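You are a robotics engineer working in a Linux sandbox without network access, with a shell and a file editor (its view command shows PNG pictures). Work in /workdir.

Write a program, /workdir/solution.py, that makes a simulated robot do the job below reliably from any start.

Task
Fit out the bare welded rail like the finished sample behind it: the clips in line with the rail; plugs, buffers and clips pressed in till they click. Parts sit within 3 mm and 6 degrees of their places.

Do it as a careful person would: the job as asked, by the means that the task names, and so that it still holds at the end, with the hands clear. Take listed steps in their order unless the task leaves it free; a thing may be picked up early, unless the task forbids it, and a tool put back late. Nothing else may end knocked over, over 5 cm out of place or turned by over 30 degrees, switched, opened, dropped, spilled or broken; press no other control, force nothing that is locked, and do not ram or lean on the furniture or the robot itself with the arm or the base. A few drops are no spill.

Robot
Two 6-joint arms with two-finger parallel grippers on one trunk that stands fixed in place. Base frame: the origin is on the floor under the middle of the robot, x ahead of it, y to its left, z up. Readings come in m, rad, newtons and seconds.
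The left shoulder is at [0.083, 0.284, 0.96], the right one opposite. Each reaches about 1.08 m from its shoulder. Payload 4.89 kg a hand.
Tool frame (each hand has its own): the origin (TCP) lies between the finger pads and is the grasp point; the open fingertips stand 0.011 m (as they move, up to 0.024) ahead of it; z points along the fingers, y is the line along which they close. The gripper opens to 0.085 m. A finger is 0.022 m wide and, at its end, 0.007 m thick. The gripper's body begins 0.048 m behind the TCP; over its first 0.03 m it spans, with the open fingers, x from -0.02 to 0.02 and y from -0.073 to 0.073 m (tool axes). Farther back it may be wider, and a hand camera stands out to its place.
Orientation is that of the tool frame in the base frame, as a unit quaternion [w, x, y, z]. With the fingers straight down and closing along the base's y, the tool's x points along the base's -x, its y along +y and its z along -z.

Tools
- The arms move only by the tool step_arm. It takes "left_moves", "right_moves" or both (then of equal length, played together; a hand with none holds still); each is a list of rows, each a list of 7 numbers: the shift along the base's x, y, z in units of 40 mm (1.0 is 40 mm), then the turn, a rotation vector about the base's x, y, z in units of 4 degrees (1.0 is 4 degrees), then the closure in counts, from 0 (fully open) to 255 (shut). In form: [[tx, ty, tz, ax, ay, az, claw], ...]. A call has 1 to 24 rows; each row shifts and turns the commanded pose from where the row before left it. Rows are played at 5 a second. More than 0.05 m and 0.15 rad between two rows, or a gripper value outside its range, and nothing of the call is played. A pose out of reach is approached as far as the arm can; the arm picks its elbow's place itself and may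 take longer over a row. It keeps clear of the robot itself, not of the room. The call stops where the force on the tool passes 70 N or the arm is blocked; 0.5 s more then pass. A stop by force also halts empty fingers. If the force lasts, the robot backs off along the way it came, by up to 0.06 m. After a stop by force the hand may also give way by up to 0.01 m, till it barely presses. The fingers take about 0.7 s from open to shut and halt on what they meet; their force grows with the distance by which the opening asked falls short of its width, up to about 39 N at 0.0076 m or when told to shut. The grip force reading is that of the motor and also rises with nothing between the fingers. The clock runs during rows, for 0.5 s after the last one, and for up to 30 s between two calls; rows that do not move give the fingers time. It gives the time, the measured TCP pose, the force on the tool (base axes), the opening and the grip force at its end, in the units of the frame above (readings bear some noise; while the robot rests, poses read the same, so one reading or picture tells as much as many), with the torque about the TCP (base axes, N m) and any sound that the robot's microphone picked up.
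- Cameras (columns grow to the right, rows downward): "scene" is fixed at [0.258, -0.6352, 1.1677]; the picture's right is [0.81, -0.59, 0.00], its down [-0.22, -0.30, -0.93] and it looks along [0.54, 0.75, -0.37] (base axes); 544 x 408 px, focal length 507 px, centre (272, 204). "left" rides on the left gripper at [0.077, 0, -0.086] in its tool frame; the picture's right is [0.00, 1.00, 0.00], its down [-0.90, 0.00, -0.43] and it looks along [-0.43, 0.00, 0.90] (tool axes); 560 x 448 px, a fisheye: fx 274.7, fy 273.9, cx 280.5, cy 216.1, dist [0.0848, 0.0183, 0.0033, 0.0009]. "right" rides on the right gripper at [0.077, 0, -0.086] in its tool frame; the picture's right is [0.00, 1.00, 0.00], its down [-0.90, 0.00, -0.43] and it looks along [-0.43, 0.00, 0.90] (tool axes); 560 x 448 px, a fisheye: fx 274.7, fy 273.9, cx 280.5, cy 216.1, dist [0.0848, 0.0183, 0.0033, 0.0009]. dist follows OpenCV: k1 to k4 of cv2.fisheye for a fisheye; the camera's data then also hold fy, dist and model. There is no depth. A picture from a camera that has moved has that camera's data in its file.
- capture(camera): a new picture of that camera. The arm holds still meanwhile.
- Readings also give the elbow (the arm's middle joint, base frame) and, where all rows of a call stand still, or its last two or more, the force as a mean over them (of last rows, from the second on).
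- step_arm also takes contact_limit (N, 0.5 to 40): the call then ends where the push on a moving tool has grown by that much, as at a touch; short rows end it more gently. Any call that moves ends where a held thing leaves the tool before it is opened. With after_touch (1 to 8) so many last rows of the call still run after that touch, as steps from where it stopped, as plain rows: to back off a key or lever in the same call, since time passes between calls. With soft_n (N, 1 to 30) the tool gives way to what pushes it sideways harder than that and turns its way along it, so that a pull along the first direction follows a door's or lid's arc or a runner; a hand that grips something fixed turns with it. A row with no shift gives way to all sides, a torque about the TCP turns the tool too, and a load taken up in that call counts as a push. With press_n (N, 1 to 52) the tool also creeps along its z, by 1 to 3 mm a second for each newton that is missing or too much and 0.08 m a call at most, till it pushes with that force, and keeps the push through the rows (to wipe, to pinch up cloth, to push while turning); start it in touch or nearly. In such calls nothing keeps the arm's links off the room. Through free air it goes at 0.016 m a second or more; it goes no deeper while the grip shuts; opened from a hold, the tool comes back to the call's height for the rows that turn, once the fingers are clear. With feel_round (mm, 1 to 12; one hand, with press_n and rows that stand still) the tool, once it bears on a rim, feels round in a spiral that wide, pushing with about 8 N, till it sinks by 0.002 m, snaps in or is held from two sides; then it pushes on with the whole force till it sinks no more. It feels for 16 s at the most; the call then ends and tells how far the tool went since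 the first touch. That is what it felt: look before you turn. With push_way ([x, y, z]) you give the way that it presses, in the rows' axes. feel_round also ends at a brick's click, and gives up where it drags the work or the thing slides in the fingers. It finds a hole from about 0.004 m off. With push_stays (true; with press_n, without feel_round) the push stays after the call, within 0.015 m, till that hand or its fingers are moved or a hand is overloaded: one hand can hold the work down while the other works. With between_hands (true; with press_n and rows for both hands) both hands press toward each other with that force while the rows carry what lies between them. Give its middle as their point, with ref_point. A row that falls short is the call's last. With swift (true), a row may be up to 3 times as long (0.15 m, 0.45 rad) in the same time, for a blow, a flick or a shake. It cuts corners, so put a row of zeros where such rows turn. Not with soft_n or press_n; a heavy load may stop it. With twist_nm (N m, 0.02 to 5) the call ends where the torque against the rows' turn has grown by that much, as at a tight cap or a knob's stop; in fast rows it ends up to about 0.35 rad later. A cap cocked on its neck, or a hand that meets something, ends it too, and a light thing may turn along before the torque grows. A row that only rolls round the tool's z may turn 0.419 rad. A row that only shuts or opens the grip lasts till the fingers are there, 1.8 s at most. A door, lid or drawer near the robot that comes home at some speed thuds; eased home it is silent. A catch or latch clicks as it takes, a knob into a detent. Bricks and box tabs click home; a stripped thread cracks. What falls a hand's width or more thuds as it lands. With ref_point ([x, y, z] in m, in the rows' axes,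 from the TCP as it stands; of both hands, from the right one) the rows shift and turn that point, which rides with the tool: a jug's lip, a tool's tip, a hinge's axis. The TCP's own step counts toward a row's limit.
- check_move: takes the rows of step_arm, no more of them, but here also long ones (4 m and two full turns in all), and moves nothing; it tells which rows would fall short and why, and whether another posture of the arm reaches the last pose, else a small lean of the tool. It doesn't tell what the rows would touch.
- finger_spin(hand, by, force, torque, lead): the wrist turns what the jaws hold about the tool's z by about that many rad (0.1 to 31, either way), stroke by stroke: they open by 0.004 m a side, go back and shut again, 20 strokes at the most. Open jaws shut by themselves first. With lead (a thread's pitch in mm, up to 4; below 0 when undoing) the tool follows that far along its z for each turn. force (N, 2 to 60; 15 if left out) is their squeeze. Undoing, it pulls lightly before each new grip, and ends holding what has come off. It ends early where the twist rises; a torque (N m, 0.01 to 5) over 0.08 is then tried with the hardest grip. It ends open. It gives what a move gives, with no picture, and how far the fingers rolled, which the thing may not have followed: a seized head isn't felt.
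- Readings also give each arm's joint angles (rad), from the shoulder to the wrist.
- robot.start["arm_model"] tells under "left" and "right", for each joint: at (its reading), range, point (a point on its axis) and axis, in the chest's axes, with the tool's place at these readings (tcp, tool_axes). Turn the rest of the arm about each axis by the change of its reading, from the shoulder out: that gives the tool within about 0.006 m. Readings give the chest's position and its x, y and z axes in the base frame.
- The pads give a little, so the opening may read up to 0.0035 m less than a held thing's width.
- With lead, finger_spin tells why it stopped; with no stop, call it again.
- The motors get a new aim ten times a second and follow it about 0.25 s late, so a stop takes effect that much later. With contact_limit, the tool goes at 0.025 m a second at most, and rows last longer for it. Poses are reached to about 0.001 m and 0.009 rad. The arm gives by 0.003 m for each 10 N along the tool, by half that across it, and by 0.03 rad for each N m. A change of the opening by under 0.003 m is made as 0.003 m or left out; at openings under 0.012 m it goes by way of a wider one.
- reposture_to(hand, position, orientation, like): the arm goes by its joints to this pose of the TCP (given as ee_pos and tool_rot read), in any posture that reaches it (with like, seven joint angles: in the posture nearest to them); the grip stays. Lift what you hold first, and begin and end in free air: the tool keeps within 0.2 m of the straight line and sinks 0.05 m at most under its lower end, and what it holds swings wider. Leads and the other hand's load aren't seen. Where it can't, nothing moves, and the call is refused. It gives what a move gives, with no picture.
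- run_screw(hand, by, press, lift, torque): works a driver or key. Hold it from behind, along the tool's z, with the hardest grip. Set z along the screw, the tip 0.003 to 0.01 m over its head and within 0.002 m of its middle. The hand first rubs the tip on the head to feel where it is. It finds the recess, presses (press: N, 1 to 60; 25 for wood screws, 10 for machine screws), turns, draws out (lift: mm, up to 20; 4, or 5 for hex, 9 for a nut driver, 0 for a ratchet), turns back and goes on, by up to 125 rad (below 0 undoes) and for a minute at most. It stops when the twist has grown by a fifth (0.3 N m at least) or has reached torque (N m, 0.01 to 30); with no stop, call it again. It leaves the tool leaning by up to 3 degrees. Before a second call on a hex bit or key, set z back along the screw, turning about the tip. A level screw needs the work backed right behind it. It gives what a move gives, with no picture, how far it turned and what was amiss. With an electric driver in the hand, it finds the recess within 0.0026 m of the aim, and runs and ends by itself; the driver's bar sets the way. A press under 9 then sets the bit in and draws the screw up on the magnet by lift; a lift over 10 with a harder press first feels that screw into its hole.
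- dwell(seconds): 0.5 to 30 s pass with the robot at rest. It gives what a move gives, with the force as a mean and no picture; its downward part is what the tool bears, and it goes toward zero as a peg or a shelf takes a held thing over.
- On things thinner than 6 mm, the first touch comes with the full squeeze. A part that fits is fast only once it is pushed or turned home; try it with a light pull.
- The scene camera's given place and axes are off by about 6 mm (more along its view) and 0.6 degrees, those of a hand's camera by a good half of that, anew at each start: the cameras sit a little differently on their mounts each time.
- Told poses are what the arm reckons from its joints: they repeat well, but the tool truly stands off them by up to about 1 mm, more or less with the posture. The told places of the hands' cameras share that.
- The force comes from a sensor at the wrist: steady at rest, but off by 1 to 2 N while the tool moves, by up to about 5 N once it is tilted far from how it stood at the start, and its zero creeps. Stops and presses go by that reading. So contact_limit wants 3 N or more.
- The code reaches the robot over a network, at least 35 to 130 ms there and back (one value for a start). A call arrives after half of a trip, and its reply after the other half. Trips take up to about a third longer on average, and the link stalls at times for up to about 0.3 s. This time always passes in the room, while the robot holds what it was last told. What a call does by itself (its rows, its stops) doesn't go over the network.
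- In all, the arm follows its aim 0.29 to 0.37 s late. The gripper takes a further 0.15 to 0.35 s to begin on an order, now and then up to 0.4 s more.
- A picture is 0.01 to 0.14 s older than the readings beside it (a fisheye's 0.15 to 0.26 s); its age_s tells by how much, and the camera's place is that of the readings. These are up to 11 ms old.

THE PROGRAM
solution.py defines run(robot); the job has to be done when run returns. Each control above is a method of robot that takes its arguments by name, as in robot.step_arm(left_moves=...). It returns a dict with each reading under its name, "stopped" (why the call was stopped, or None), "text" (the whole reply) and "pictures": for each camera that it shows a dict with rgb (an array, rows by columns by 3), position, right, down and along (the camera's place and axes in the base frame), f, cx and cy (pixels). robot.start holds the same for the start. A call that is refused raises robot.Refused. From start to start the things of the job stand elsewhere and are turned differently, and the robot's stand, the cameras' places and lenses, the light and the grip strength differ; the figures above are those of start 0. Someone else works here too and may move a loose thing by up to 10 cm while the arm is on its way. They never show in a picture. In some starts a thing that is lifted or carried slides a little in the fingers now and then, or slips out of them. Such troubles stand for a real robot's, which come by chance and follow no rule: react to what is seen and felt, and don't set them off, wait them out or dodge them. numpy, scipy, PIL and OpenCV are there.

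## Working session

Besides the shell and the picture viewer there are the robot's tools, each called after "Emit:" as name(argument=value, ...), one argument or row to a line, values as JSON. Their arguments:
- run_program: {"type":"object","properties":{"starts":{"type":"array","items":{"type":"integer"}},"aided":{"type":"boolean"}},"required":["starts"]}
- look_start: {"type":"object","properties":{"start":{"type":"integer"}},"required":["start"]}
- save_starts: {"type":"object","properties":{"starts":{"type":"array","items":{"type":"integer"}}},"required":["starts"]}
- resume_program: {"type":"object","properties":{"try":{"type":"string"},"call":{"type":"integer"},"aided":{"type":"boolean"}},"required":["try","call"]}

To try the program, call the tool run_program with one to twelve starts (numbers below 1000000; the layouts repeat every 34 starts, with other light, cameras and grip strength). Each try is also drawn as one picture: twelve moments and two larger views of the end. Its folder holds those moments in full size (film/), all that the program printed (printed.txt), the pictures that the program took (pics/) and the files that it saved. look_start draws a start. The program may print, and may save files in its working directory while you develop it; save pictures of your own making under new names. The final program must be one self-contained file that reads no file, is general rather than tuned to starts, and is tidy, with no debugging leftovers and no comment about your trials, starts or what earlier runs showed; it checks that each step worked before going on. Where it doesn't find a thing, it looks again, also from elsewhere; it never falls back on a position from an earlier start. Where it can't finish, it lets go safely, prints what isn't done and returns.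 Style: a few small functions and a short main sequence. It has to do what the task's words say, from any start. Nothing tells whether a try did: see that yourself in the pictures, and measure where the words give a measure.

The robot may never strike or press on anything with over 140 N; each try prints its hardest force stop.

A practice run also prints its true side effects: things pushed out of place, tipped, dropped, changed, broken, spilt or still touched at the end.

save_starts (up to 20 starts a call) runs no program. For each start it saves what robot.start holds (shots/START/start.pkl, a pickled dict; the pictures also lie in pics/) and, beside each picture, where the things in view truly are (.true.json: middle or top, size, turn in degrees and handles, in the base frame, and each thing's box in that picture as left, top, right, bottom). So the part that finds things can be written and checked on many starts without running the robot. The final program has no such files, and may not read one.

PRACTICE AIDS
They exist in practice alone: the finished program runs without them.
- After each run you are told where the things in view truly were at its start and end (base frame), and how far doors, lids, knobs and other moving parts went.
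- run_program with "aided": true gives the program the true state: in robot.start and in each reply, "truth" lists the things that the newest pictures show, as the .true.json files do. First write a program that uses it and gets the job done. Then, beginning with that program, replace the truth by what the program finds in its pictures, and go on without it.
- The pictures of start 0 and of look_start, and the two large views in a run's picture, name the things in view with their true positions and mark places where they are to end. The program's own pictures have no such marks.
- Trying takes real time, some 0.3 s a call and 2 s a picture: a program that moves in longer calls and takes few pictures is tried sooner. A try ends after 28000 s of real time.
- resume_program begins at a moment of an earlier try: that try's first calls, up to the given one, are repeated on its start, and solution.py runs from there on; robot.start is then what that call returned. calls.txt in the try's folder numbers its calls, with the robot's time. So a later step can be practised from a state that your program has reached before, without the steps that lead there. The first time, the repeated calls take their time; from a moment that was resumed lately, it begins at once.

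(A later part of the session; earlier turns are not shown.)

```bash
cd /workdir; ls; ls dev; wc -l src/*.py
```

```text
dev
pics
runs
shots
solution.py
src
src_v1
src_v2
src_v3
start0
tr.py
v
build.py
c2.py
cam.py
cases.py
corr5L.npy
data.py
e1.py
e2.py
e3.py
e4.py
ed.py
f1.py
f2.py
f3.py
f4.py
kin.py
lib.py
m1.py
mont.py
pv.py
s1.py
s2.py
s3.py
s4.py
s5.py
s6.py
s7.py
t1.py
t2.py
t3.py
t4.py
t5.py
t6.py
t7.py
t8.py
t9.py
tr.sh
u1.py
u2.py
w1.py
w2.py
w3.py
w4.py
w5.py
w6.py
w7.py
w8.py
w9.py
x_drop.py
  183 src/a_geometry.py
  207 src/b_vision.py
  285 src/c_find.py
  179 src/d_arm.py
  198 src/e_plan.py
  336 src/f_job.py
   91 src/z_debug.py
 1479 total
```

```bash
cd /workdir; cat src/a_geometry.py src/b_vision.py
```

```text
"""Fit out the bare rail like the sample: plugs, clips, buffers and bushes.

The hand cameras find the things by fitting their shapes to colour masks. A planner chooses hand,
grip and lean from reach and clearance, and sets a part down in between where one grip won't do.
Each part is lowered into its hole by touch and pressed until its click is heard.
"""
from contextlib import suppress
from copy import copy
from dataclasses import dataclass, replace
from functools import lru_cache
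from itertools import product

import cv2
import numpy as np
from scipy.optimize import least_squares
from scipy.spatial.transform import Rotation

MM, DEG = 0.001, np.pi / 180
X, Y, UP = np.eye(3)
TABLE = 0.74
WORK_AREA = np.array([[0.50, -0.60], [1.40, 0.60]])


# ---------------------------------------------------------------- geometry

def unit(v):
    return v / np.linalg.norm(v, axis=-1, keepdims=True)


def ramp(value, low, high):
    return np.clip((value - low) / (high - low), 0, 1)


def heading(angle):
    return np.stack([np.cos(angle), np.sin(angle), np.zeros_like(angle, float)], -1)


def bearing(v):
    return np.arctan2(v[..., 1], v[..., 0])


def dot(a, b):
    return (a * b).sum(-1)


def frame(place=(0, 0, 0), axes=np.eye(3)):
    pose = np.eye(4)
    pose[:3, :3], pose[:3, 3] = axes, place
    return pose


def turn(rotvec):
    return frame(axes=cv2.Rodrigues(np.array(rotvec, float))[0])


def apply(pose, points):
    """Points carried by a pose, or by each of a stack of poses."""
    place = pose[:3, 3] if pose.ndim == 2 else pose[:, None, :3, 3]
    return points @ pose[..., :3, :3].swapaxes(-1, -2) + place


def lifted(pose, rise):
    return pose + np.multiply.outer(rise, frame(UP) - frame())


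def spun(pose, rotvec):
    """The pose turned where it stands, about the base's axes."""
    return frame(pose[:3, 3], (turn(rotvec) @ pose)[:3, :3])


def gap(a, b):
    """Shift and turn from one pose to another."""
    return b[:3, 3] - a[:3, 3], Rotation.from_matrix(b[:3, :3] @ a[:3, :3].T).as_rotvec()


def apart(a, b):
    return np.linalg.norm(a[:2, 3] - b[:2, 3])


def box(xs, ys, zs):
    return np.array(list(product(xs, ys, zs)), float) * MM


def lathe(*rings, sides=16):
    """Convex body of revolution through (radius, height) rings, in mm."""
    angles = np.arange(sides) * 2 * np.pi / sides
    return np.array([r * heading(a) + z * UP for r, z in rings for a in angles]) * MM


def slab(*rings):
    """Convex body of square section with blunt corners through (half width, height) rings, in mm."""
    return np.vstack([box((-a, a), (-b, b), (z,)) for r, z in rings for a, b in ((r, r - 2.5), (r - 2.5, r))])


# ---------------------------------------------------------------- the things of the job

@dataclass(eq=False)
class Kind:
    """Shape as convex solids. A part's origin is where it meets the rail, its stem points down."""
    name: str
    colour: str
    solids: list
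    rests: tuple = ((0, 0),)      # stable poses, likeliest first, as turns about x and y in degrees
    symmetry: int = 2             # equal poses in a turn about its z; 0 if round
    grip: float = 0.0             # height at which the pads take it

    def __post_init__(self):
        self.points = np.vstack(self.solids)
        self.low, self.high = self.points.min(0), self.points.max(0)
        self.middle = (self.low + self.high) / 2
        self.radius = np.linalg.norm(self.points - self.middle, axis=1).max()
        self.spins = np.array([turn(angle * DEG * UP) for angle in range(0, 360, 360 // (self.symmetry or 24))])
        self.rests = [turn(np.array([*angles, 0]) * DEG) for angles in self.rests]


STEM = lathe((2.6, -10.5), (4.1, -6.5), (4.1, 3))
PLUG = Kind('plug', 'dark', [slab((20, 0), (20, 6), (17.4, 8.5)), slab((15.2, -14), (16.6, -11), (16.6, 3))],
            ((0, 0), (73, 0), (180, 0)), 4, 6 * MM)
BUSH = Kind('bush', 'gold', [lathe((12.3, 0), (12.3, 9.5)), lathe((7.3, -36.5), (7.3, 3))],
            ((0, 0), (82, 0), (180, 0)), 0, 6.5 * MM)
BUFFER = Kind('buffer', 'red', [lathe((11, 0), (10.9, 11), (8.4, 15.3), (5, 16)), STEM],
              ((90, 0), (120, 0), (180, 0), (51, 0)), 0, 11.5 * MM)
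CLIP = Kind('clip', 'white', [box((-11, 11), (-9, 9), (0, 4)), box((-11, 11), (-9, -5), (0, 20)),
                              box((-11, 11), (5, 9), (0, 20)), STEM + 0.5 * MM * UP],
            ((90, 0), (0, 90), (180, 0), (0, 50)), 2, 13.5 * MM)
RAIL = Kind('rail', 'white', [box((-200, 200), (-30, 30), (-40, 0)), box((-190, -150), (-20, 20), (-9, 35)),
                              box((150, 190), (-20, 20), (-9, 60))], symmetry=1)
CLIP_BLOCK = Kind('clip block', 'blue', [box((-97, 97), (-22, 22), (-18, 0))])
BUSH_BLOCK = Kind('bush block', 'blue', [box((-47, 47), (-22, 22), (-42, 0))])
STAND = Kind('stand', 'green', [box((-220, 220), (-43, 43), (-48, 0))])
SAMPLE = box((-215, 215), (-35, 35), (0, 115))
DECK = box((-148, 148), (-26, 26), (-1, 0))
PARTS, BLOCKS = (PLUG, CLIP, BUFFER, BUSH), (CLIP_BLOCK, BUSH_BLOCK)
HOLES = np.array([-110, -66, -22, 22, 66, 110]) * MM
BORES = np.array([7.5, 15.2, 7.5, 7.5, 7.5, 15.2]) * MM
MOUTHS = (np.array([-170, 0, 35]) * MM, np.array([170, 0, 60]) * MM)


@dataclass(eq=False)
class Thing:
    kind: Kind
    pose: np.ndarray
    seen_from: float = np.inf
    patches: tuple = ()           # the cut-outs of the last pictures that it was fitted to

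    def solids(self):
        extra = [SAMPLE] if self.kind is STAND else []
        return [apply(self.pose, solid) for solid in self.kind.solids + extra]

    def middle(self):
        return apply(self.pose, self.kind.middle)


@dataclass(eq=False)
class Seat:
    """A place on the rail, the kind of part it takes, and how far that part has got."""
    kind: Kind
    place: np.ndarray
    hole: int = None
    filled: bool = False
    done: bool = False
    tries: int = 0


def resting(kind, pose, ground):
    """The pose shifted up or down till the thing lies on the ground."""
    return lifted(pose, ground - apply(pose, kind.points)[:, 2].min())


def fingertip(opening):
    """How far the fingertips stand ahead of the TCP: they swing forward as they shut."""
    return np.sqrt(0.0575 ** 2 - (opening / 2 - 0.0057) ** 2) - 0.033


def fingers(opening):
    """Pad and linkage of each finger in the tool frame, as convex clouds of points."""
    pad = [(11, 0, 0), (11, 8, 0), (11, 0, -9), (11, 9, -9), (11, 0, -18), (11, 14, -18),
           (11, 0, -28), (11, 15, -28), (11, 0, -38), (11, 16, -38)]
    link = [(20, 0, -39), (20, 16, -39), (15, 33, -45), (21, 5, -52)]
    root = np.array([0, opening / 2, fingertip(opening)])
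    pad, link = (np.vstack([box((-x, 0, x), (y,), (z,)) for x, y, z in rows]) + root for rows in (pad, link))
    link = np.vstack([link, box((-17, 0, 17), (52,), (-46,)), box((-21, 0, 21), (10, 35, 68), (-62, -82))])
    return [solid * [1, side, 1] for solid in (pad, link) for side in (-1, 1)]


# ---------------------------------------------------------------- pictures

CAMERA_PLACE = np.array([0.077, 0, -0.086])


def tones_of(rgb, table):
    """Redness, blueness and lightness, relative to the wood in the pixels that show the table."""
    red, green, blue = cv2.split(np.log(cv2.GaussianBlur(rgb, (0, 0), 0.7) + 8))
    tones = np.dstack([red - green, blue - green, green])
    wood = (abs(tones[..., 0] - 0.22) < 0.17) & (abs(tones[..., 1] + 0.38) < 0.22) & (green > 4)
    wood = next((w for w in (wood & table, wood) if w.mean() > 0.01), green > 0)
    return tones - np.median(tones[wood], 0)


def colour_masks(tones):
    a, b, light = cv2.split(tones)
    masks = dict(red=ramp(a, 0.25, 0.55), blue=ramp(b, 0.42, 0.62) * ramp(-a, 0.1, 0.25))
    masks['green'] = ramp(-a, 0.35, 0.6) * (1 - masks['blue'])
    masks['gold'] = ramp(-b, 0.12, 0.36) * (1 - masks['red']) * (1 - masks['green'])
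    plain = np.clip(1 - sum(masks.values()), 0, 1)
    grey = cv2.morphologyEx(plain * ramp(b - a, 0.1, 0.3), cv2.MORPH_OPEN, np.ones((3, 3)))
    masks['dark'] = np.maximum(plain * ramp(-light, 0.95, 1.35), grey * ramp(-light, 0.2, 0.45))
    masks['white'] = grey
    masks['wood'] = np.clip(plain - np.maximum(grey, masks['dark']), 0, 1)
    return masks


def matte(rgb, mask):
    """The mask with its edge put halfway between the colours on either side of it."""
    inner, outer = (cv2.erode(side.astype(np.float32), np.ones((3, 3))) for side in (mask > 0.5, mask < 0.3))
    near = [cv2.GaussianBlur(side, (0, 0), 1.5) for side in (inner, outer)]
    front, back = (cv2.GaussianBlur(rgb * side[..., None], (0, 0), 1.5) / (share[..., None] + 1e-6)
                   for side, share in zip((inner, outer), near))
    contrast = ((front - back) ** 2).sum(2)
    edge = (np.minimum(*near) > 0.02) & (contrast > 400)
    return np.where(edge, np.clip(((rgb - back) * (front - back)).sum(2) / (contrast + 1), 0, 1), mask)


class View:
    """A hand camera's picture, placed by the tool's pose and the camera's correction on its mount."""

    def __init__(self, picture, tool, opening, mount):
        self.rgb = picture['rgb'].astype(np.float32)
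        axes = Rotation.from_matrix(np.column_stack([picture[k] for k in ('right', 'down', 'along')]))
        self.tool, self.told = tool, frame(apply(tool, CAMERA_PLACE), axes.as_matrix())
        self.pose = self.told @ mount
        self.place = self.pose[:3, 3]
        self.focal = np.array([picture['f'], picture['fy']])
        self.centre = np.array([picture['cx'], picture['cy']]) - 0.5
        self.angles = np.linspace(0, np.pi, 2000)
        self.radii = self.angles * np.polyval([*picture['dist'][::-1], 1], self.angles ** 2)
        self.clear = 1 - self.outline([apply(tool, solid) for solid in fingers(opening)], 2)
        self.clear[int(0.8 * len(self.clear)):] = 0
        self.pixels = np.dstack(np.indices(self.clear.shape)[::-1])
        floor = self.on_level(self.pixels, TABLE)
        table = (abs(floor[..., 0] - 0.95) < 0.25) & (abs(floor[..., 1]) < 0.55) & (self.clear > 0)
        self.tones = tones_of(self.rgb, table)
        self.masks, self.mattes, self.backdrop = colour_masks(self.tones), {}, None

    def project(self, points):
        x, y, z = np.moveaxis((points - self.place) @ self.pose[:3, :3], -1, 0)
        side = np.hypot(x, y) + 1e-12
        scale = np.interp(np.arctan2(side, z), self.angles, self.radii) / side
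        return np.stack([x * scale, y * scale], -1) * self.focal + self.centre

    def ray(self, pixels):
        flat = (pixels - self.centre) / self.focal
        radius = np.linalg.norm(flat, axis=-1, keepdims=True) + 1e-12
        angle = np.interp(radius, self.radii, self.angles)
        return np.concatenate([flat * np.sin(angle) / radius, np.cos(angle)], -1) @ self.pose[:3, :3].T

    def on_level(self, pixels, height):
        ray = self.ray(pixels)
        return self.place + ray * (height - self.place[2]) / np.minimum(ray[..., 2:], -1e-3)

    def sample(self, image, points):
        """The image's values where a grid of points shows; zero outside the picture."""
        return cv2.remap(image, self.project(points).astype(np.float32), None, cv2.INTER_LINEAR)

    def mask(self, colour):
        if colour not in self.mattes:
            self.mattes[colour] = matte(self.rgb, self.masks[colour])
        return self.mattes[colour]

    def outline(self, solids, margin):
        """Where convex solids show in the picture, widened by some pixels."""
        image = np.zeros(self.rgb.shape[:2], np.float32)
        for solid in solids:
            pieces = np.linspace(solid.mean(0), solid, 2)[1:]
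            if np.ptp(solid, axis=0).max() > 0.15:
                cuts = np.linspace(solid[:4], solid[4:], 9)
                pieces = np.concatenate([cuts[:-1], cuts[1:]], 1)
            for piece in pieces:
                if (unit(piece - self.place) @ self.pose[:3, 2]).min() > -0.2:
                    cv2.fillConvexPoly(image, cv2.convexHull(self.project(piece).round().astype(np.int32)), 1)
        return cv2.dilate(image, np.ones((2 * margin + 1,) * 2))


def uneven(view, rail, plain):
    """Where something breaks the rail's sameness along its length, looking only at the plain pixels."""
    grid = apply(rail, np.dstack([*np.mgrid[-100:101, -143:144][::-1] * MM, np.zeros((201, 287))]))
    usable = cv2.erode(view.sample(plain, grid), np.ones((3, 5))) > 0.99
    slope = cv2.Sobel(cv2.GaussianBlur(view.sample(view.tones, grid), (0, 0), 0.7), -1, 1, 0) / 8
    slope[..., 2] -= cv2.blur(slope[..., 2], (15, 1))
    edges = np.linalg.norm(slope * [2, 2, 1], axis=2) * usable
    found = (edges > 0.012 + 2.5 * np.median(np.append(edges[usable], 0))).astype(np.float32)
    for step, size in ((cv2.MORPH_CLOSE, (1, 21)), (cv2.MORPH_CLOSE, (5, 5)), (cv2.MORPH_OPEN, (5, 5)), (cv2.MORPH_ERODE, (3, 5))):
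        found = cv2.morphologyEx(found, step, np.ones(size))
    cells = apply(np.linalg.inv(rail), view.on_level(view.pixels, rail[2, 3]))[..., :2] / MM + [143, 100]
    return cv2.remap(found, cells.astype(np.float32), None, cv2.INTER_LINEAR)


def against_rail(view, rail, others):
    """The view with masks that tell plugs and clips from the rail behind them."""
    def outline(solids, margin):
        return view.outline([apply(rail.pose, solid) for solid in solids], margin)

    whole, uprights = outline(RAIL.solids, 2), outline(RAIL.solids[1:], 3)
    top = np.maximum(uprights, outline([box((-200, 200), (-30, 30), (-1, 0))], 0))
    ends = outline([box((x, x + 1), (-30, 30), (-40, 0)) for x in (-200, 199)], 2) * (1 - top)
    dark = ramp(-view.tones[..., 2], 0.4, 0.65) * (1 - ends)
    holes = outline([lathe((BORES[i] / MM / 2 + 1, 0), (0, 0)) + HOLES[i] * X for i in find_holes(view, rail.pose)], 2)
    taken = view.outline([solid for thing in others if thing is not rail for solid in thing.solids()], 3)
    plain = outline(RAIL.solids[:1], 4) * view.clear * (1 - np.max([uprights, holes, taken], 0))
    view = copy(view)
    view.masks, view.mattes, view.backdrop = dict(view.masks), {}, rail
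    view.masks['dark'] = np.where(whole, dark * (1 - holes), view.masks['dark'])
    view.masks['white'] = np.maximum(uneven(view, rail.pose, plain), view.masks['white'] * (1 - whole))
    view.mattes['white'] = view.masks['white']
    return view


class Patch:
    """A small undistorted cut-out of a view, in which outlines are compared with a mask."""

    def __init__(self, view, mask, weight, centre, radius, size=56):
        along = unit(centre - view.place)
        right = unit(np.cross(view.pose[:3, 1], along))
        self.axes, self.place = np.column_stack([right, np.cross(along, right), along]), view.place
        self.step = 2 * radius / np.linalg.norm(centre - view.place) / size
        self.cells = np.indices((size, size))[::-1].reshape(2, -1).T - (size - 1) / 2
        self.points = (self.place + self.ray(self.cells)).reshape(size, size, 3)
        pixels = self.step * view.focal[0]
        self.mask = view.sample(cv2.GaussianBlur(mask, (0, 0), 0.3 * pixels + 0.1), self.points)
        self.weight = view.sample(weight, self.points)
        self.soft = 1.2 + 2 / pixels

    def ray(self, cells):
        return np.append(cells * self.step, np.ones_like(cells[..., :1]), -1) @ self.axes.T

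    def project(self, points):
        seen = (points - self.place) @ self.axes
        return seen[..., :2] / np.maximum(seen[..., 2:], 0.01) / self.step

    def cover(self, solids):
        """Soft silhouette of convex solids."""
        outside = np.inf
        for solid in solids:
            flat = self.project(solid)
            corners = flat[cv2.convexHull(flat.astype(np.float32), returnPoints=False)[:, 0]]
            normals = unit((np.roll(corners, -1, 0) - corners)[:, ::-1] * [1, -1])
            reach = normals @ self.cells.T - (normals * corners).sum(1)[:, None]
            outside = np.minimum(outside, reach.max(0))
        return np.clip(0.5 - outside / self.soft, 0, 1).reshape(self.mask.shape)

    def misfit(self, solids):
        return ((self.cover(solids) - self.mask) * self.weight).ravel()

    def slide(self, solids, reach):
        """The least squared misfit of an outline shifted by up to so many cells, and that shift."""
        gain = np.pad((2 * self.mask - 1) * self.weight ** 2, reach)
        _, best, _, cell = cv2.minMaxLoc(cv2.matchTemplate(gain, self.cover(solids).astype(np.float32), cv2.TM_CCORR))
        return ((self.mask * self.weight) ** 2).sum() - best, np.array(cell, float) - reach


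def solve(residual, count):
    """Least squares from zero over unknowns that are scaled to their likely error."""
    return least_squares(lambda x: residual(x - 9), np.full(count, 9.0), method='lm', x_scale=1.0,
                         diff_step=1e-3, xtol=2e-4, ftol=1e-4, max_nfev=25 * count).x - 9


def calibrate(view, opening):
    """The camera's correction on its mount, from where the open pads show in its picture."""
    inner, tip = opening / 2 / MM + 0.7, fingertip(opening) / MM - 0.3
    pads = [box((-12.2, 9.8), (side * inner, side * (inner + 9)), (tip - 30, tip)) for side in (-1, 1)]
    rims = [box((-14, 14), (side * (inner - 3), side * (inner + 2)), (tip - 22, tip + 3)) for side in (-1, 1)]

    def mount(x):
        return frame(x[:3] * 3.5 * MM) @ turn(x[3:] * 0.35 * DEG)

    def seen(solids, x):
        pose = view.pose @ np.linalg.inv(view.told @ mount(x)) @ view.tool
        return [[apply(pose, solid)] for solid in solids]

    def residual(x):
        return np.concatenate([p.misfit(pad) for p, pad in zip(patches, seen(pads, found + x))] + [0.7 * (found + x)])

    found = np.zeros(6)
    for _ in range(3):
        patches = []
        for rim in seen(rims, found):
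            patches.append(Patch(view, view.mask('dark'), view.clear, rim[0].mean(0), 0.025, 72))
            patches[-1].weight = patches[-1].cover(rim)
        found = found + solve(residual, 6)
    return mount(found)
```

```bash
cd /workdir; cat src/c_find.py src/d_arm.py
```

```text
# ---------------------------------------------------------------- finding things

def identify(view, like, spot, others, earlier=()):
    """The thing of this sort whose outline best fits the picture near a spot, and earlier patches; or None."""
    mask, wood = view.mask(like.colour), view.masks['wood']
    foreign = np.clip(1 - mask - wood, 0, 1)
    trust = 1 - foreign if like is STAND else 1 - 0.5 * cv2.dilate(foreign.round(), np.ones((3, 3)))
    free = view.clear * (1 - lookalikes(view, like, others))
    radius = (CLIP_BLOCK if like in BLOCKS else like).radius
    patch = Patch(view, mask, trust * free, spot, 1.35 * radius + 0.008, 56 if like in PARTS else 80)
    fits = [(doubt * (cost + sum(old.slide(shown(kind, pose, ground), 3)[0] for old in earlier)), kind, pose, ground)
            for kind, stance, ground, doubt in stances(view, like, spot, others)
            for cost, pose in fit_stance(patch, kind, stance, ground)]
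    if not fits:
        return None
    _, kind, pose, ground = min(fits, key=lambda fit: fit[0])
    inside = patch.cover(shown(kind, pose, ground))
    ring = cv2.dilate(inside, np.ones((9, 9))) - cv2.dilate(inside, np.ones((3, 3)))
    backing = np.max([wood, 1 - view.clear, view.outline([s for thing in others for s in thing.solids()], 3)], 0)
    free, wood, backing = (view.sample(image, patch.points) for image in (free, wood * (1 - mask), backing))
    visible, own, bare = (share(inside, free * what) for what in (1, patch.mask, wood))
    view.scores, view.best = (visible, own, bare, share(ring, free * patch.mask), share(ring, backing)), Thing(kind, pose)  #D
    if visible > 0.65 and own > (0.2 if kind is STAND else 0.7 if view.backdrop else 0.5) and bare < 0.23:
        if share(ring, free * patch.mask) < 0.2 and (kind not in PARTS or share(ring, backing) > 0.72):
            distance = np.linalg.norm(pose[:3, 3] - view.place) / visible ** 2
            return Thing(kind, pose, distance, (*earlier[-1:], patch) if kind in PARTS else ())


def share(zone, what):
    return (zone * what).sum() / (zone.sum() + 1e-6)


def shown(kind, pose, ground):
    return [np.maximum(apply(pose, solid), [-9, -9, ground]) for solid in kind.solids]


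def stances(view, like, spot, others):
    """How a thing may stand at a spot (on the table, a fixture or a mouth, in a hole), and the doubt of each."""
    def over(pose, half):
        local = apply(np.linalg.inv(pose), view.on_level(view.project(spot), pose[2, 3] + 0.01))
        return (abs(local) < half + 0.004)[:2].all()

    rests = [(rest, 1 + 0.3 * i) for i, rest in enumerate(like.rests)]
    for kind, (rest, doubt) in product(BLOCKS if like in BLOCKS else [] if view.backdrop else [like], rests):
        yield kind, resting(kind, rest, TABLE), TABLE, doubt
    for fixture in others if like in PARTS else ():
        top, half = fixture.pose[2, 3], DECK.max(0) if fixture.kind is RAIL else fixture.kind.high
        if fixture.kind in (RAIL, *BLOCKS) and over(fixture.pose, half):
            if like is not PLUG:
                yield like, frame(top * UP), top, 0.7 if like is CLIP and not view.backdrop else 1.3
            yield from ((like, resting(like, rest, top), top, 1.3 * doubt) for rest, doubt in rests)
    for mouth in MOUTHS if view.backdrop and like is PLUG else ():
        if over(view.backdrop.pose @ frame(mouth), 0.016):
            top = view.backdrop.pose[2, 3] + mouth[2]
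            yield from ((like, frame((top + proud) * UP), top, 1) for proud in (7 * MM, 14 * MM))


def fit_stance(patch, kind, stance, ground):
    """The two best distinct ways to shift and spin a stance onto the patch, with their squared misfits."""
    def under(cell, pose):
        middle, ray = apply(pose, kind.middle), patch.ray(cell)
        return frame(patch.place + ray * (middle[2] - patch.place[2]) / ray[2] - middle) @ pose

    def rough(pose):
        cost, cell = patch.slide(shown(kind, under(np.zeros(2), pose), ground), len(patch.mask) // 5)
        return cost, under(cell, pose)

    def misfit(pose):
        return patch.misfit(shown(kind, pose, ground))

    def moved(pose, x):
        return frame([x[0] * MM, x[1] * MM, 0]) @ spun(pose, x[2] * MM / kind.radius * UP)

    span = 360 if abs(stance[2, 2]) < 0.9 else 360 // kind.symmetry if kind.symmetry else 1
    guesses = [pose for _, pose in sorted((rough(spun(stance, yaw * DEG * UP)) for yaw in range(0, span, 15)),
                                          key=lambda guess: guess[0])]
    others = [pose for pose in guesses if np.linalg.norm(gap(guesses[0], pose)[1]) > 50 * DEG]
    for guess in guesses[:1] + others[:1]:
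        pose = moved(guess, solve(lambda x: np.append(misfit(moved(guess, x)), 0.02 * x), 3))
        yield (misfit(pose) ** 2).sum(), pose


def lookalikes(view, kind, others):
    """Where known things show that could be taken for one of this kind."""
    alike = [t for t in others if t.kind is STAND or t.kind.colour == kind.colour
             or kind.colour in ('white', 'dark') and t.kind not in BLOCKS]
    return view.outline([solid for thing in alike if thing is not view.backdrop for solid in thing.solids()], 2)


def blobs(view, kind, known):
    """Spots in the work area where the picture shows this kind's colour and no known thing."""
    mask = view.masks[kind.colour] * view.clear * (1 - lookalikes(view, kind, known))
    if view.backdrop:
        mask = cv2.morphologyEx(mask, cv2.MORPH_OPEN, np.ones((7, 7)))
    elif kind.colour == 'white':
        mask = mask * (1 - view.masks['dark'])
    elif kind not in PARTS:
        mask = cv2.morphologyEx(mask, cv2.MORPH_CLOSE, np.ones((15, 121 if kind is STAND else 15)))
    _, _, stats, centres = cv2.connectedComponentsWithStats((mask > 0.5).astype(np.uint8))
    spots = view.on_level(centres, TABLE + min(0.015, kind.radius))
    sides = np.sort(kind.high - kind.low)
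    back = min([WORK_AREA[1, 0]] + [thing.pose[0, 3] + 0.06 for thing in known if thing.kind is STAND])
    for spot, pixels in zip(spots[1:], stats[1:, cv2.CC_STAT_AREA]):
        area = pixels * (np.linalg.norm(spot - view.place) / view.focal[0]) ** 2
        if (WORK_AREA[0] < spot[:2]).all() and (spot[:2] < [back, WORK_AREA[1, 1]]).all() and pixels > 15:
            if 0.08 * sides[0] * sides[2] < area < 6 * sides[1] * sides[2]:
                yield spot


def bare_share(view, thing):
    """How much of a thing's outline shows bare table instead. The rail's walls mirror it, so its top counts."""
    solids = [apply(thing.pose, solid) for solid in ([DECK] if thing.kind is RAIL else thing.kind.solids)]
    inside = cv2.erode(view.outline(solids, 0), np.ones((5, 5))) * view.clear
    return (inside * (view.masks['wood'] > 0.9)).sum() / (inside.sum() + 10)


def find_holes(view, rail):
    """Rays to the middles of those of the rail's holes that show near their expected places."""
    grey = view.rgb.mean(2)
    shade = ramp(grey / (cv2.morphologyEx(grey, cv2.MORPH_CLOSE, np.ones((41, 41))) + 1), 0.8, 0.6)
    shade = matte(view.rgb, shade)
    cell = 0.25 * MM
    grid = np.dstack([*np.mgrid[-80:81, -80:81][::-1] * cell, np.zeros((161, 161))])
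    rays = {}
    for i in range(len(HOLES)):
        points = apply(rail, grid + HOLES[i] * X)
        dark = (view.sample(shade, points) > 0.5).astype(np.uint8)
        free = cv2.erode(view.sample(view.clear, points), np.ones((9, 9)), borderValue=0)
        if view.sample(view.masks['gold'], points)[40:-40, 40:-40].mean() > 0.2:
            continue
        for contour in cv2.findContours(dark, cv2.RETR_EXTERNAL, cv2.CHAIN_APPROX_NONE)[0]:
            hull = cv2.convexHull(contour)
            m, radius = cv2.moments(hull), cv2.minEnclosingCircle(hull)[1]
            widths = np.array([2 * np.sqrt(m['m00'] / np.pi), 2 * radius]) * cell
            if abs(widths - BORES[i]).max() < 2 * MM and free[hull[:, 0, 1], hull[:, 0, 0]].min() > 0.9:
                middle = (np.array([m['m10'] / m['m00'], m['m01'] / m['m00'], 80]) - 80) * cell
                rays[i] = unit(apply(rail, middle + HOLES[i] * X) - view.place)
    return rays


def align_rail(view, rail, rays):
    """The rail's pose that puts its holes on these rays."""
    holes, seen = HOLES[list(rays), None] * X, np.array(list(rays.values()))
    level = resting(RAIL, rail, TABLE)

    def moved(x):
        return frame(x[:3] * [5, 5, 0.5] * MM) @ spun(level, x[3] * 0.5 * DEG * UP)

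    def residual(x):
        return np.append((unit(apply(moved(x), holes) - view.place) - seen) * view.focal[0] / 0.3, x)

    return moved(least_squares(residual, np.zeros(4), loss='soft_l1', f_scale=2).x)


def read_sample(view, stand):
    """Which part the sample has in each hole, or None if this view doesn't tell."""
    along = np.arange(-132, 132)
    line = apply(stand.pose, np.array([[[x, 0, z] for x in along] for z in range(38, 56)]) * MM)
    if view.sample(view.clear, line).min() < 0.5:
        return None
    red, gold = (view.sample(view.masks[colour], line).reshape(-1, 6, 44).mean((0, 2)) > 0.06
                 for colour in ('red', 'gold'))
    for way in (1, -1):
        if (gold[::way] == (BORES > 10 * MM)).all() and (red & ~gold).any():
            return [BUSH if g else BUFFER if r else CLIP for r, g in zip(red[::way], gold[::way])]


class Bench:
    """What is known to be on the table, and the seats on the rail."""

    def __init__(self):
        self.things, self.seats, self.views = [], [], []

    def all(self, kind):
        return [thing for thing in self.things if thing.kind is kind]

    def one(self, kind):
        return next(iter(self.all(kind)), None)

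    def seat_pose(self, seat):
        return self.one(RAIL).pose @ frame(seat.place)

    def known(self, but=None):
        fitted = [Thing(seat.kind, self.seat_pose(seat)) for seat in self.seats if seat.filled and seat is not but]
        return [thing for thing in self.things if thing is not but] + fitted

    def add(self, thing):
        """Take note of a thing, if there is one: as loose, or as standing in its seat."""
        if not thing or self.on_rail(thing) and thing.kind not in self.missing():
            return
        seat = next((seat for seat in self.seats if self.sits_in(thing, seat) and seat.tries < 4), None)
        if seat:
            seat.filled = True
        else:
            self.things.append(thing)

    def sits_in(self, thing, seat):
        shift = thing.pose[:3, 3] - self.seat_pose(seat)[:3, 3]
        return thing.kind is seat.kind and thing.pose[2, 2] > 0.9 and np.linalg.norm(shift) < 6 * MM

    def on_rail(self, thing):
        local = apply(np.linalg.inv(self.one(RAIL).pose), thing.middle()) if self.seats else np.ones(3)
        return thing.kind in PARTS and (abs(local - 0.03 * UP) < [0.2, 0.036, 0.05]).all()

    def missing(self):
        """The kinds of part of which fewer are known than the rail takes."""
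        return [kind for kind in PARTS
                if len(self.all(kind)) < sum(seat.kind is kind and not seat.filled for seat in self.seats)]

    def forget(self, thing):
        self.things = [other for other in self.things if other is not thing]

    def on_table(self, points):
        """Whether the first look round showed wood at all of these points."""
        return np.max([view.sample(view.masks['wood'], points[None]) for view in self.views], 0).min() > 0.5

    def observe(self, *views):
        """Check what is known against these views, then add what is new in them."""
        for view in views:
            for thing in self.things:
                self.review(view, thing)
        for kind in (STAND, RAIL, BUSH_BLOCK, BUSH, BUFFER, PLUG, CLIP):
            for view in views[::-1] if kind in PARTS else views:
                for spot in blobs(view, kind, self.known()):
                    if kind not in (STAND, RAIL) or not self.one(kind):
                        self.add(identify(view, kind, spot, self.known()))
            if kind in (STAND, RAIL) and not self.one(kind):
                return
        for kind in (PLUG, CLIP):
            if kind in self.missing():
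                view = against_rail(views[-1], self.one(RAIL), self.known())
                for spot in blobs(view, kind, self.known()):
                    self.add(identify(view, kind, spot, self.known()))

    def review(self, view, thing):
        """Refit a thing that has shifted or is seen from much nearer; drop it if it has gone."""
        bare = bare_share(view, thing) / (1 if thing.kind in PARTS else 0.5)
        nearer = np.linalg.norm(thing.middle() - view.place) < 0.7 * thing.seen_from
        whole = view.sample(view.clear, apply(thing.pose, thing.kind.points)[None]).mean() > 0.85
        if (bare > 0.3 or nearer and whole) and not self.refit(view, thing) and bare > 0.6:
            thing.seen_from = np.inf
            if thing.kind is not RAIL or not self.seats:
                self.forget(thing)

    def refit(self, view, thing):
        """Fit a thing anew in this view; False if the view doesn't show it."""
        if any(patch.place is view.place for patch in thing.patches):
            return True
        others, earlier = self.known(but=thing), thing.patches if bare_share(view, thing) < 0.3 else ()
        if thing.kind in (PLUG, CLIP) and self.on_rail(thing):
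            view = against_rail(view, self.one(RAIL), others)
        found = identify(view, thing.kind, thing.middle(), others, earlier)
        if found:
            flip = thing.kind is RAIL and self.seats and found.pose[:3, 0] @ thing.pose[:3, 0] < 0
            thing.kind, thing.seen_from, thing.patches = found.kind, found.seen_from, found.patches
            thing.pose = found.pose @ turn(np.pi * UP) if flip else found.pose
        return bool(found)

    def confirm(self, view, part):
        """Whether a close view bears a part out; one fitted from near need only show no bare table."""
        return part in self.things and (self.refit(view, part) or part.seen_from < 0.35 and not self.on_rail(part)
                                        and bare_share(view, part) < 0.15)

    def sight_rail(self, view):
        """Place the rail exactly by its holes; gives those that were seen open."""
        rail = self.one(RAIL)
        rays, reverse = (find_holes(view, pose) for pose in (rail.pose, rail.pose @ turn(np.pi * UP)))
        if len(reverse) > len(rays) + 1 and not self.seats:
            rail.pose, rays = rail.pose @ turn(np.pi * UP), reverse
        if rays:
            rail.pose = align_rail(view, rail.pose, rays)
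        for seat in self.seats:
            if seat.hole in rays:
                seat.filled = seat.done = False
        return set(rays)

    def check_bushes(self, view):
        """No click tells that a bush is home, and nothing holds it there, so see that each one is."""
        for seat in self.seats:
            if seat.kind is BUSH and seat.filled:
                found = identify(view, BUSH, self.seat_pose(seat)[:3, 3], self.known(but=seat))
                if not (found and self.sits_in(found, seat)):
                    seat.filled = seat.done = False


# ---------------------------------------------------------------- the arms

UPPER_ARM, FOREARM, WRIST_SIDE, WRIST_OUT, TOOL_LENGTH = 0.425, 0.392, 0.134, 0.1, 0.2421
OPEN = 0.085


class Trouble(Exception):
    """A step didn't work; the job goes on from a new look."""


class Stuck(Exception):
    """The job cannot go on."""


def claw_for(opening):
    return float(np.clip((OPEN - opening) * 3000, 0, 255))


def tool_pose(place, azimuth, lean):
    """Fingers down, leaning toward the azimuth; the camera is on the side opposite to it."""
    z = heading(azimuth) * np.sin(lean) - UP * np.cos(lean)
    y = heading(azimuth + np.pi / 2)
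    return frame(place, np.column_stack([np.cross(y, z), y, z]))


@lru_cache
def hand_points(opening):
    """Points on the outside of fingers, gripper body and camera, in the tool frame."""
    body = lathe(*[(43, z) for z in range(-72, -300, -22)], sides=12)
    return np.vstack([*fingers(opening), body, box((60, 81, 102), (-20, 0, 20), (-78, -99, -120)),
                      box((-61,), (-20, 0, 20), (-80, -102, -125))])


class Terrain:
    """Height map of the known things, with three widths of margin round them."""
    CELL, CORNER = 2 * MM, np.array([0.3, -0.8])

    def __init__(self, things):
        heights = np.full((800, 600), TABLE, np.float32)
        for solid in sorted((s for thing in things for s in thing.solids()), key=lambda s: s[:, 2].max()):
            outline = cv2.convexHull(((solid[:, :2] - self.CORNER) / self.CELL).round().astype(np.int32))
            cv2.fillConvexPoly(heights, outline, solid[:, 2].max())
        disc = cv2.getStructuringElement(cv2.MORPH_ELLIPSE, (7, 7))
        self.tight = cv2.dilate(heights, disc[2:5, 2:5])
        self.roomy = cv2.dilate(self.tight, disc)
        self.wide = cv2.dilate(self.roomy, disc, iterations=8)

    def height(self, points, heights):
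        cells = np.clip(((points[..., :2] - self.CORNER) / self.CELL).round().astype(int), 0, [599, 799])
        return heights[cells[..., 1], cells[..., 0]]

    def clearance(self, points, heights):
        return (points[..., 2] - self.height(points, heights)).min(-1)


class Arm:
    """One arm with its gripper and camera. Both arms share the dict of newest readings."""

    def __init__(self, robot, name, readings):
        self.robot, self.name, self.readings = robot, name, readings
        self.side = 1 if name == 'left' else -1
        self.base = np.array([0.06, 0.42 * self.side, 0.96])
        self.claw, self.clicks, self.mount, self.failed_at = 0, 0, np.eye(4), []

    def pose(self):
        w, x, y, z = self.readings[self.name + '_tool_rot']
        return frame(self.readings[self.name + '_ee_pos'], Rotation.from_quat([x, y, z, w]).as_matrix())

    def opening(self):
        return self.readings[self.name + '_grip_width']

    def force(self):
        return np.array(self.readings[self.name + '_force'])

    def posture(self, poses):
        """For tool poses, elbow up: joint angles, whether they are in reach, and where the wrist's housings are."""
        x, y, z, place = np.moveaxis(poses[..., :3, :], -1, 0)
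        wrist = place - TOOL_LENGTH * z - self.base
        span = np.linalg.norm(wrist[..., :2], axis=-1)
        swing = bearing(wrist) + self.side * np.arcsin(np.minimum(1, WRIST_SIDE / span))
        out, across = heading(swing), heading(swing + np.pi / 2)
        pitch = np.arctan2(dot(z, out), -z[..., 2])
        link = out * np.cos(pitch)[..., None] + UP * np.sin(pitch)[..., None]
        inner = wrist - WRIST_OUT * link
        reach, rise = dot(inner, out), inner[..., 2]
        bend = (reach ** 2 + rise ** 2 - UPPER_ARM ** 2 - FOREARM ** 2) / (2 * UPPER_ARM * FOREARM)
        elbow = np.arccos(np.clip(bend, -1, 1))
        shoulder = np.arctan2(reach, rise) - np.arctan2(FOREARM * np.sin(elbow), UPPER_ARM + FOREARM * bend)
        roll = self.side * np.arctan2(-dot(link, y), -dot(link, x))
        joints = np.stack([swing, shoulder, elbow, pitch, np.arcsin(dot(z, across)), roll], -1)
        housings = [wrist] + [inner + share * self.side * WRIST_SIDE * across for share in (0, 0.5, 1)]
        return joints, (bend > -0.8) & (bend < 0.965) & (abs(roll) < 2.98), self.base + np.stack(housings, -2)

    def tool_at(self, joints):
        swing, shoulder, elbow, pitch, yaw, roll = joints
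        out, across = heading(swing), heading(swing + np.pi / 2)
        forearm = sum(length * (out * np.sin(angle) + UP * np.cos(angle))
                      for length, angle in ((UPPER_ARM, shoulder), (FOREARM, shoulder + elbow)))
        link = out * np.cos(pitch) + UP * np.sin(pitch)
        z = (out * np.sin(pitch) - UP * np.cos(pitch)) * np.cos(yaw) + across * np.sin(yaw)
        x = apply(turn(-self.side * roll * z), -link)
        place = self.base + forearm - self.side * WRIST_SIDE * across + WRIST_OUT * link + TOOL_LENGTH * z
        return frame(place, np.column_stack([x, np.cross(z, x), z]))

    def play(self, rows, **options):
        """Play rows of (shift, turn); False if the robot stopped them."""
        rows = [[*map(float, shift / 0.04), *map(float, rotvec / (4 * DEG)), self.claw] for shift, rotvec in rows]
        for first in range(0, len(rows), 24):
            try:
                reply = self.robot.step_arm(**{self.name + '_moves': rows[first:first + 24]}, **options)
            except self.robot.Refused as refusal:
                raise Trouble(f'the robot refused a move: {refusal}')
            self.readings.update(reply)
            self.clicks += 'snap' in str(reply.get('heard'))
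            if reply['stopped']:
                return False
        return True

    def shift(self, by, rows=1, **options):
        return self.play([(np.array(by) / rows, np.zeros(3))] * rows, **options)

    def follow(self, poses, step=0.04, rest=0, **options):
        rows = []
        for here, there in zip([self.pose(), *poses], poses):
            shift, rotvec = gap(here, there)
            count = int(np.ceil(max(np.linalg.norm(shift) / step, np.linalg.norm(rotvec) / 0.14) - 1e-3))
            rows += [(shift / max(count, 1), rotvec / max(count, 1))] * count
        return self.play(rows + [np.zeros((2, 3))] * rest, **options)

    def settle(self, goal):
        """Take out what a move fell short by."""
        for _ in range(3):
            if np.linalg.norm(gap(self.pose(), goal)[0]) > 0.3 * MM:
                self.follow([goal], rest=1)

    def travel(self, goal, terrain, load):
        """Go to a pose by the lowest arc of the joints that clears the terrain with hand and load."""
        points = np.vstack([hand_points(round(self.opening(), 3)), load])
        for level in np.arange(TABLE, 1.1, 0.015):
            ends = [self.raised(pose, level) for pose in (self.pose(), goal)]
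            count = int(np.abs(ends[1] - ends[0]) @ [20, 12, 12, 4, 4, 7]) + 2
            path = [self.tool_at(joints) for joints in np.linspace(*ends, count)]
            if terrain.clearance(apply(np.array(path), points), terrain.roomy).min() > 0.015:
                break
        arrived = self.follow(self.thinned(path) + [goal], rest=2)
        if not arrived or np.linalg.norm(gap(self.pose(), goal)[0]) > 0.006:
            raise Trouble(f'the {self.name} arm did not arrive: {self.readings["stopped"]}')

    def raised(self, pose, level):
        """Joint angles for a pose lifted to a level, drawn in toward the shoulder as far as needed."""
        pose = lifted(pose, max(0, level - pose[2, 3]))
        inward = unit(self.base - pose[:3, 3]) * [1, 1, 0]
        for back, roll in product(np.arange(0, 0.3, 0.01), (0, 0.3, -0.3)):
            joints, in_reach, _ = self.posture(frame(back * inward) @ pose @ turn(roll * UP))
            if in_reach:
                return joints
        raise Trouble(f'the {self.name} arm is out of its working posture')

    @staticmethod
    def thinned(path):
        """The poses of a fine path that are about one row apart."""
        kept = path[:1]
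        for pose, following in zip(path, path[1:]):
            shift, rotvec = gap(kept[-1], following)
            if np.linalg.norm(shift) > 0.04 or np.linalg.norm(rotvec) > 0.14:
                kept.append(pose)
        return kept + path[-1:]

    def grip(self, opening):
        self.claw = claw_for(opening)
        self.shift((0, 0, 0))

    def shot(self):
        return self.robot.capture(camera=self.name)['pictures'][self.name], self.pose(), self.opening()

    def view(self):
        return View(*self.shot(), self.mount)
```

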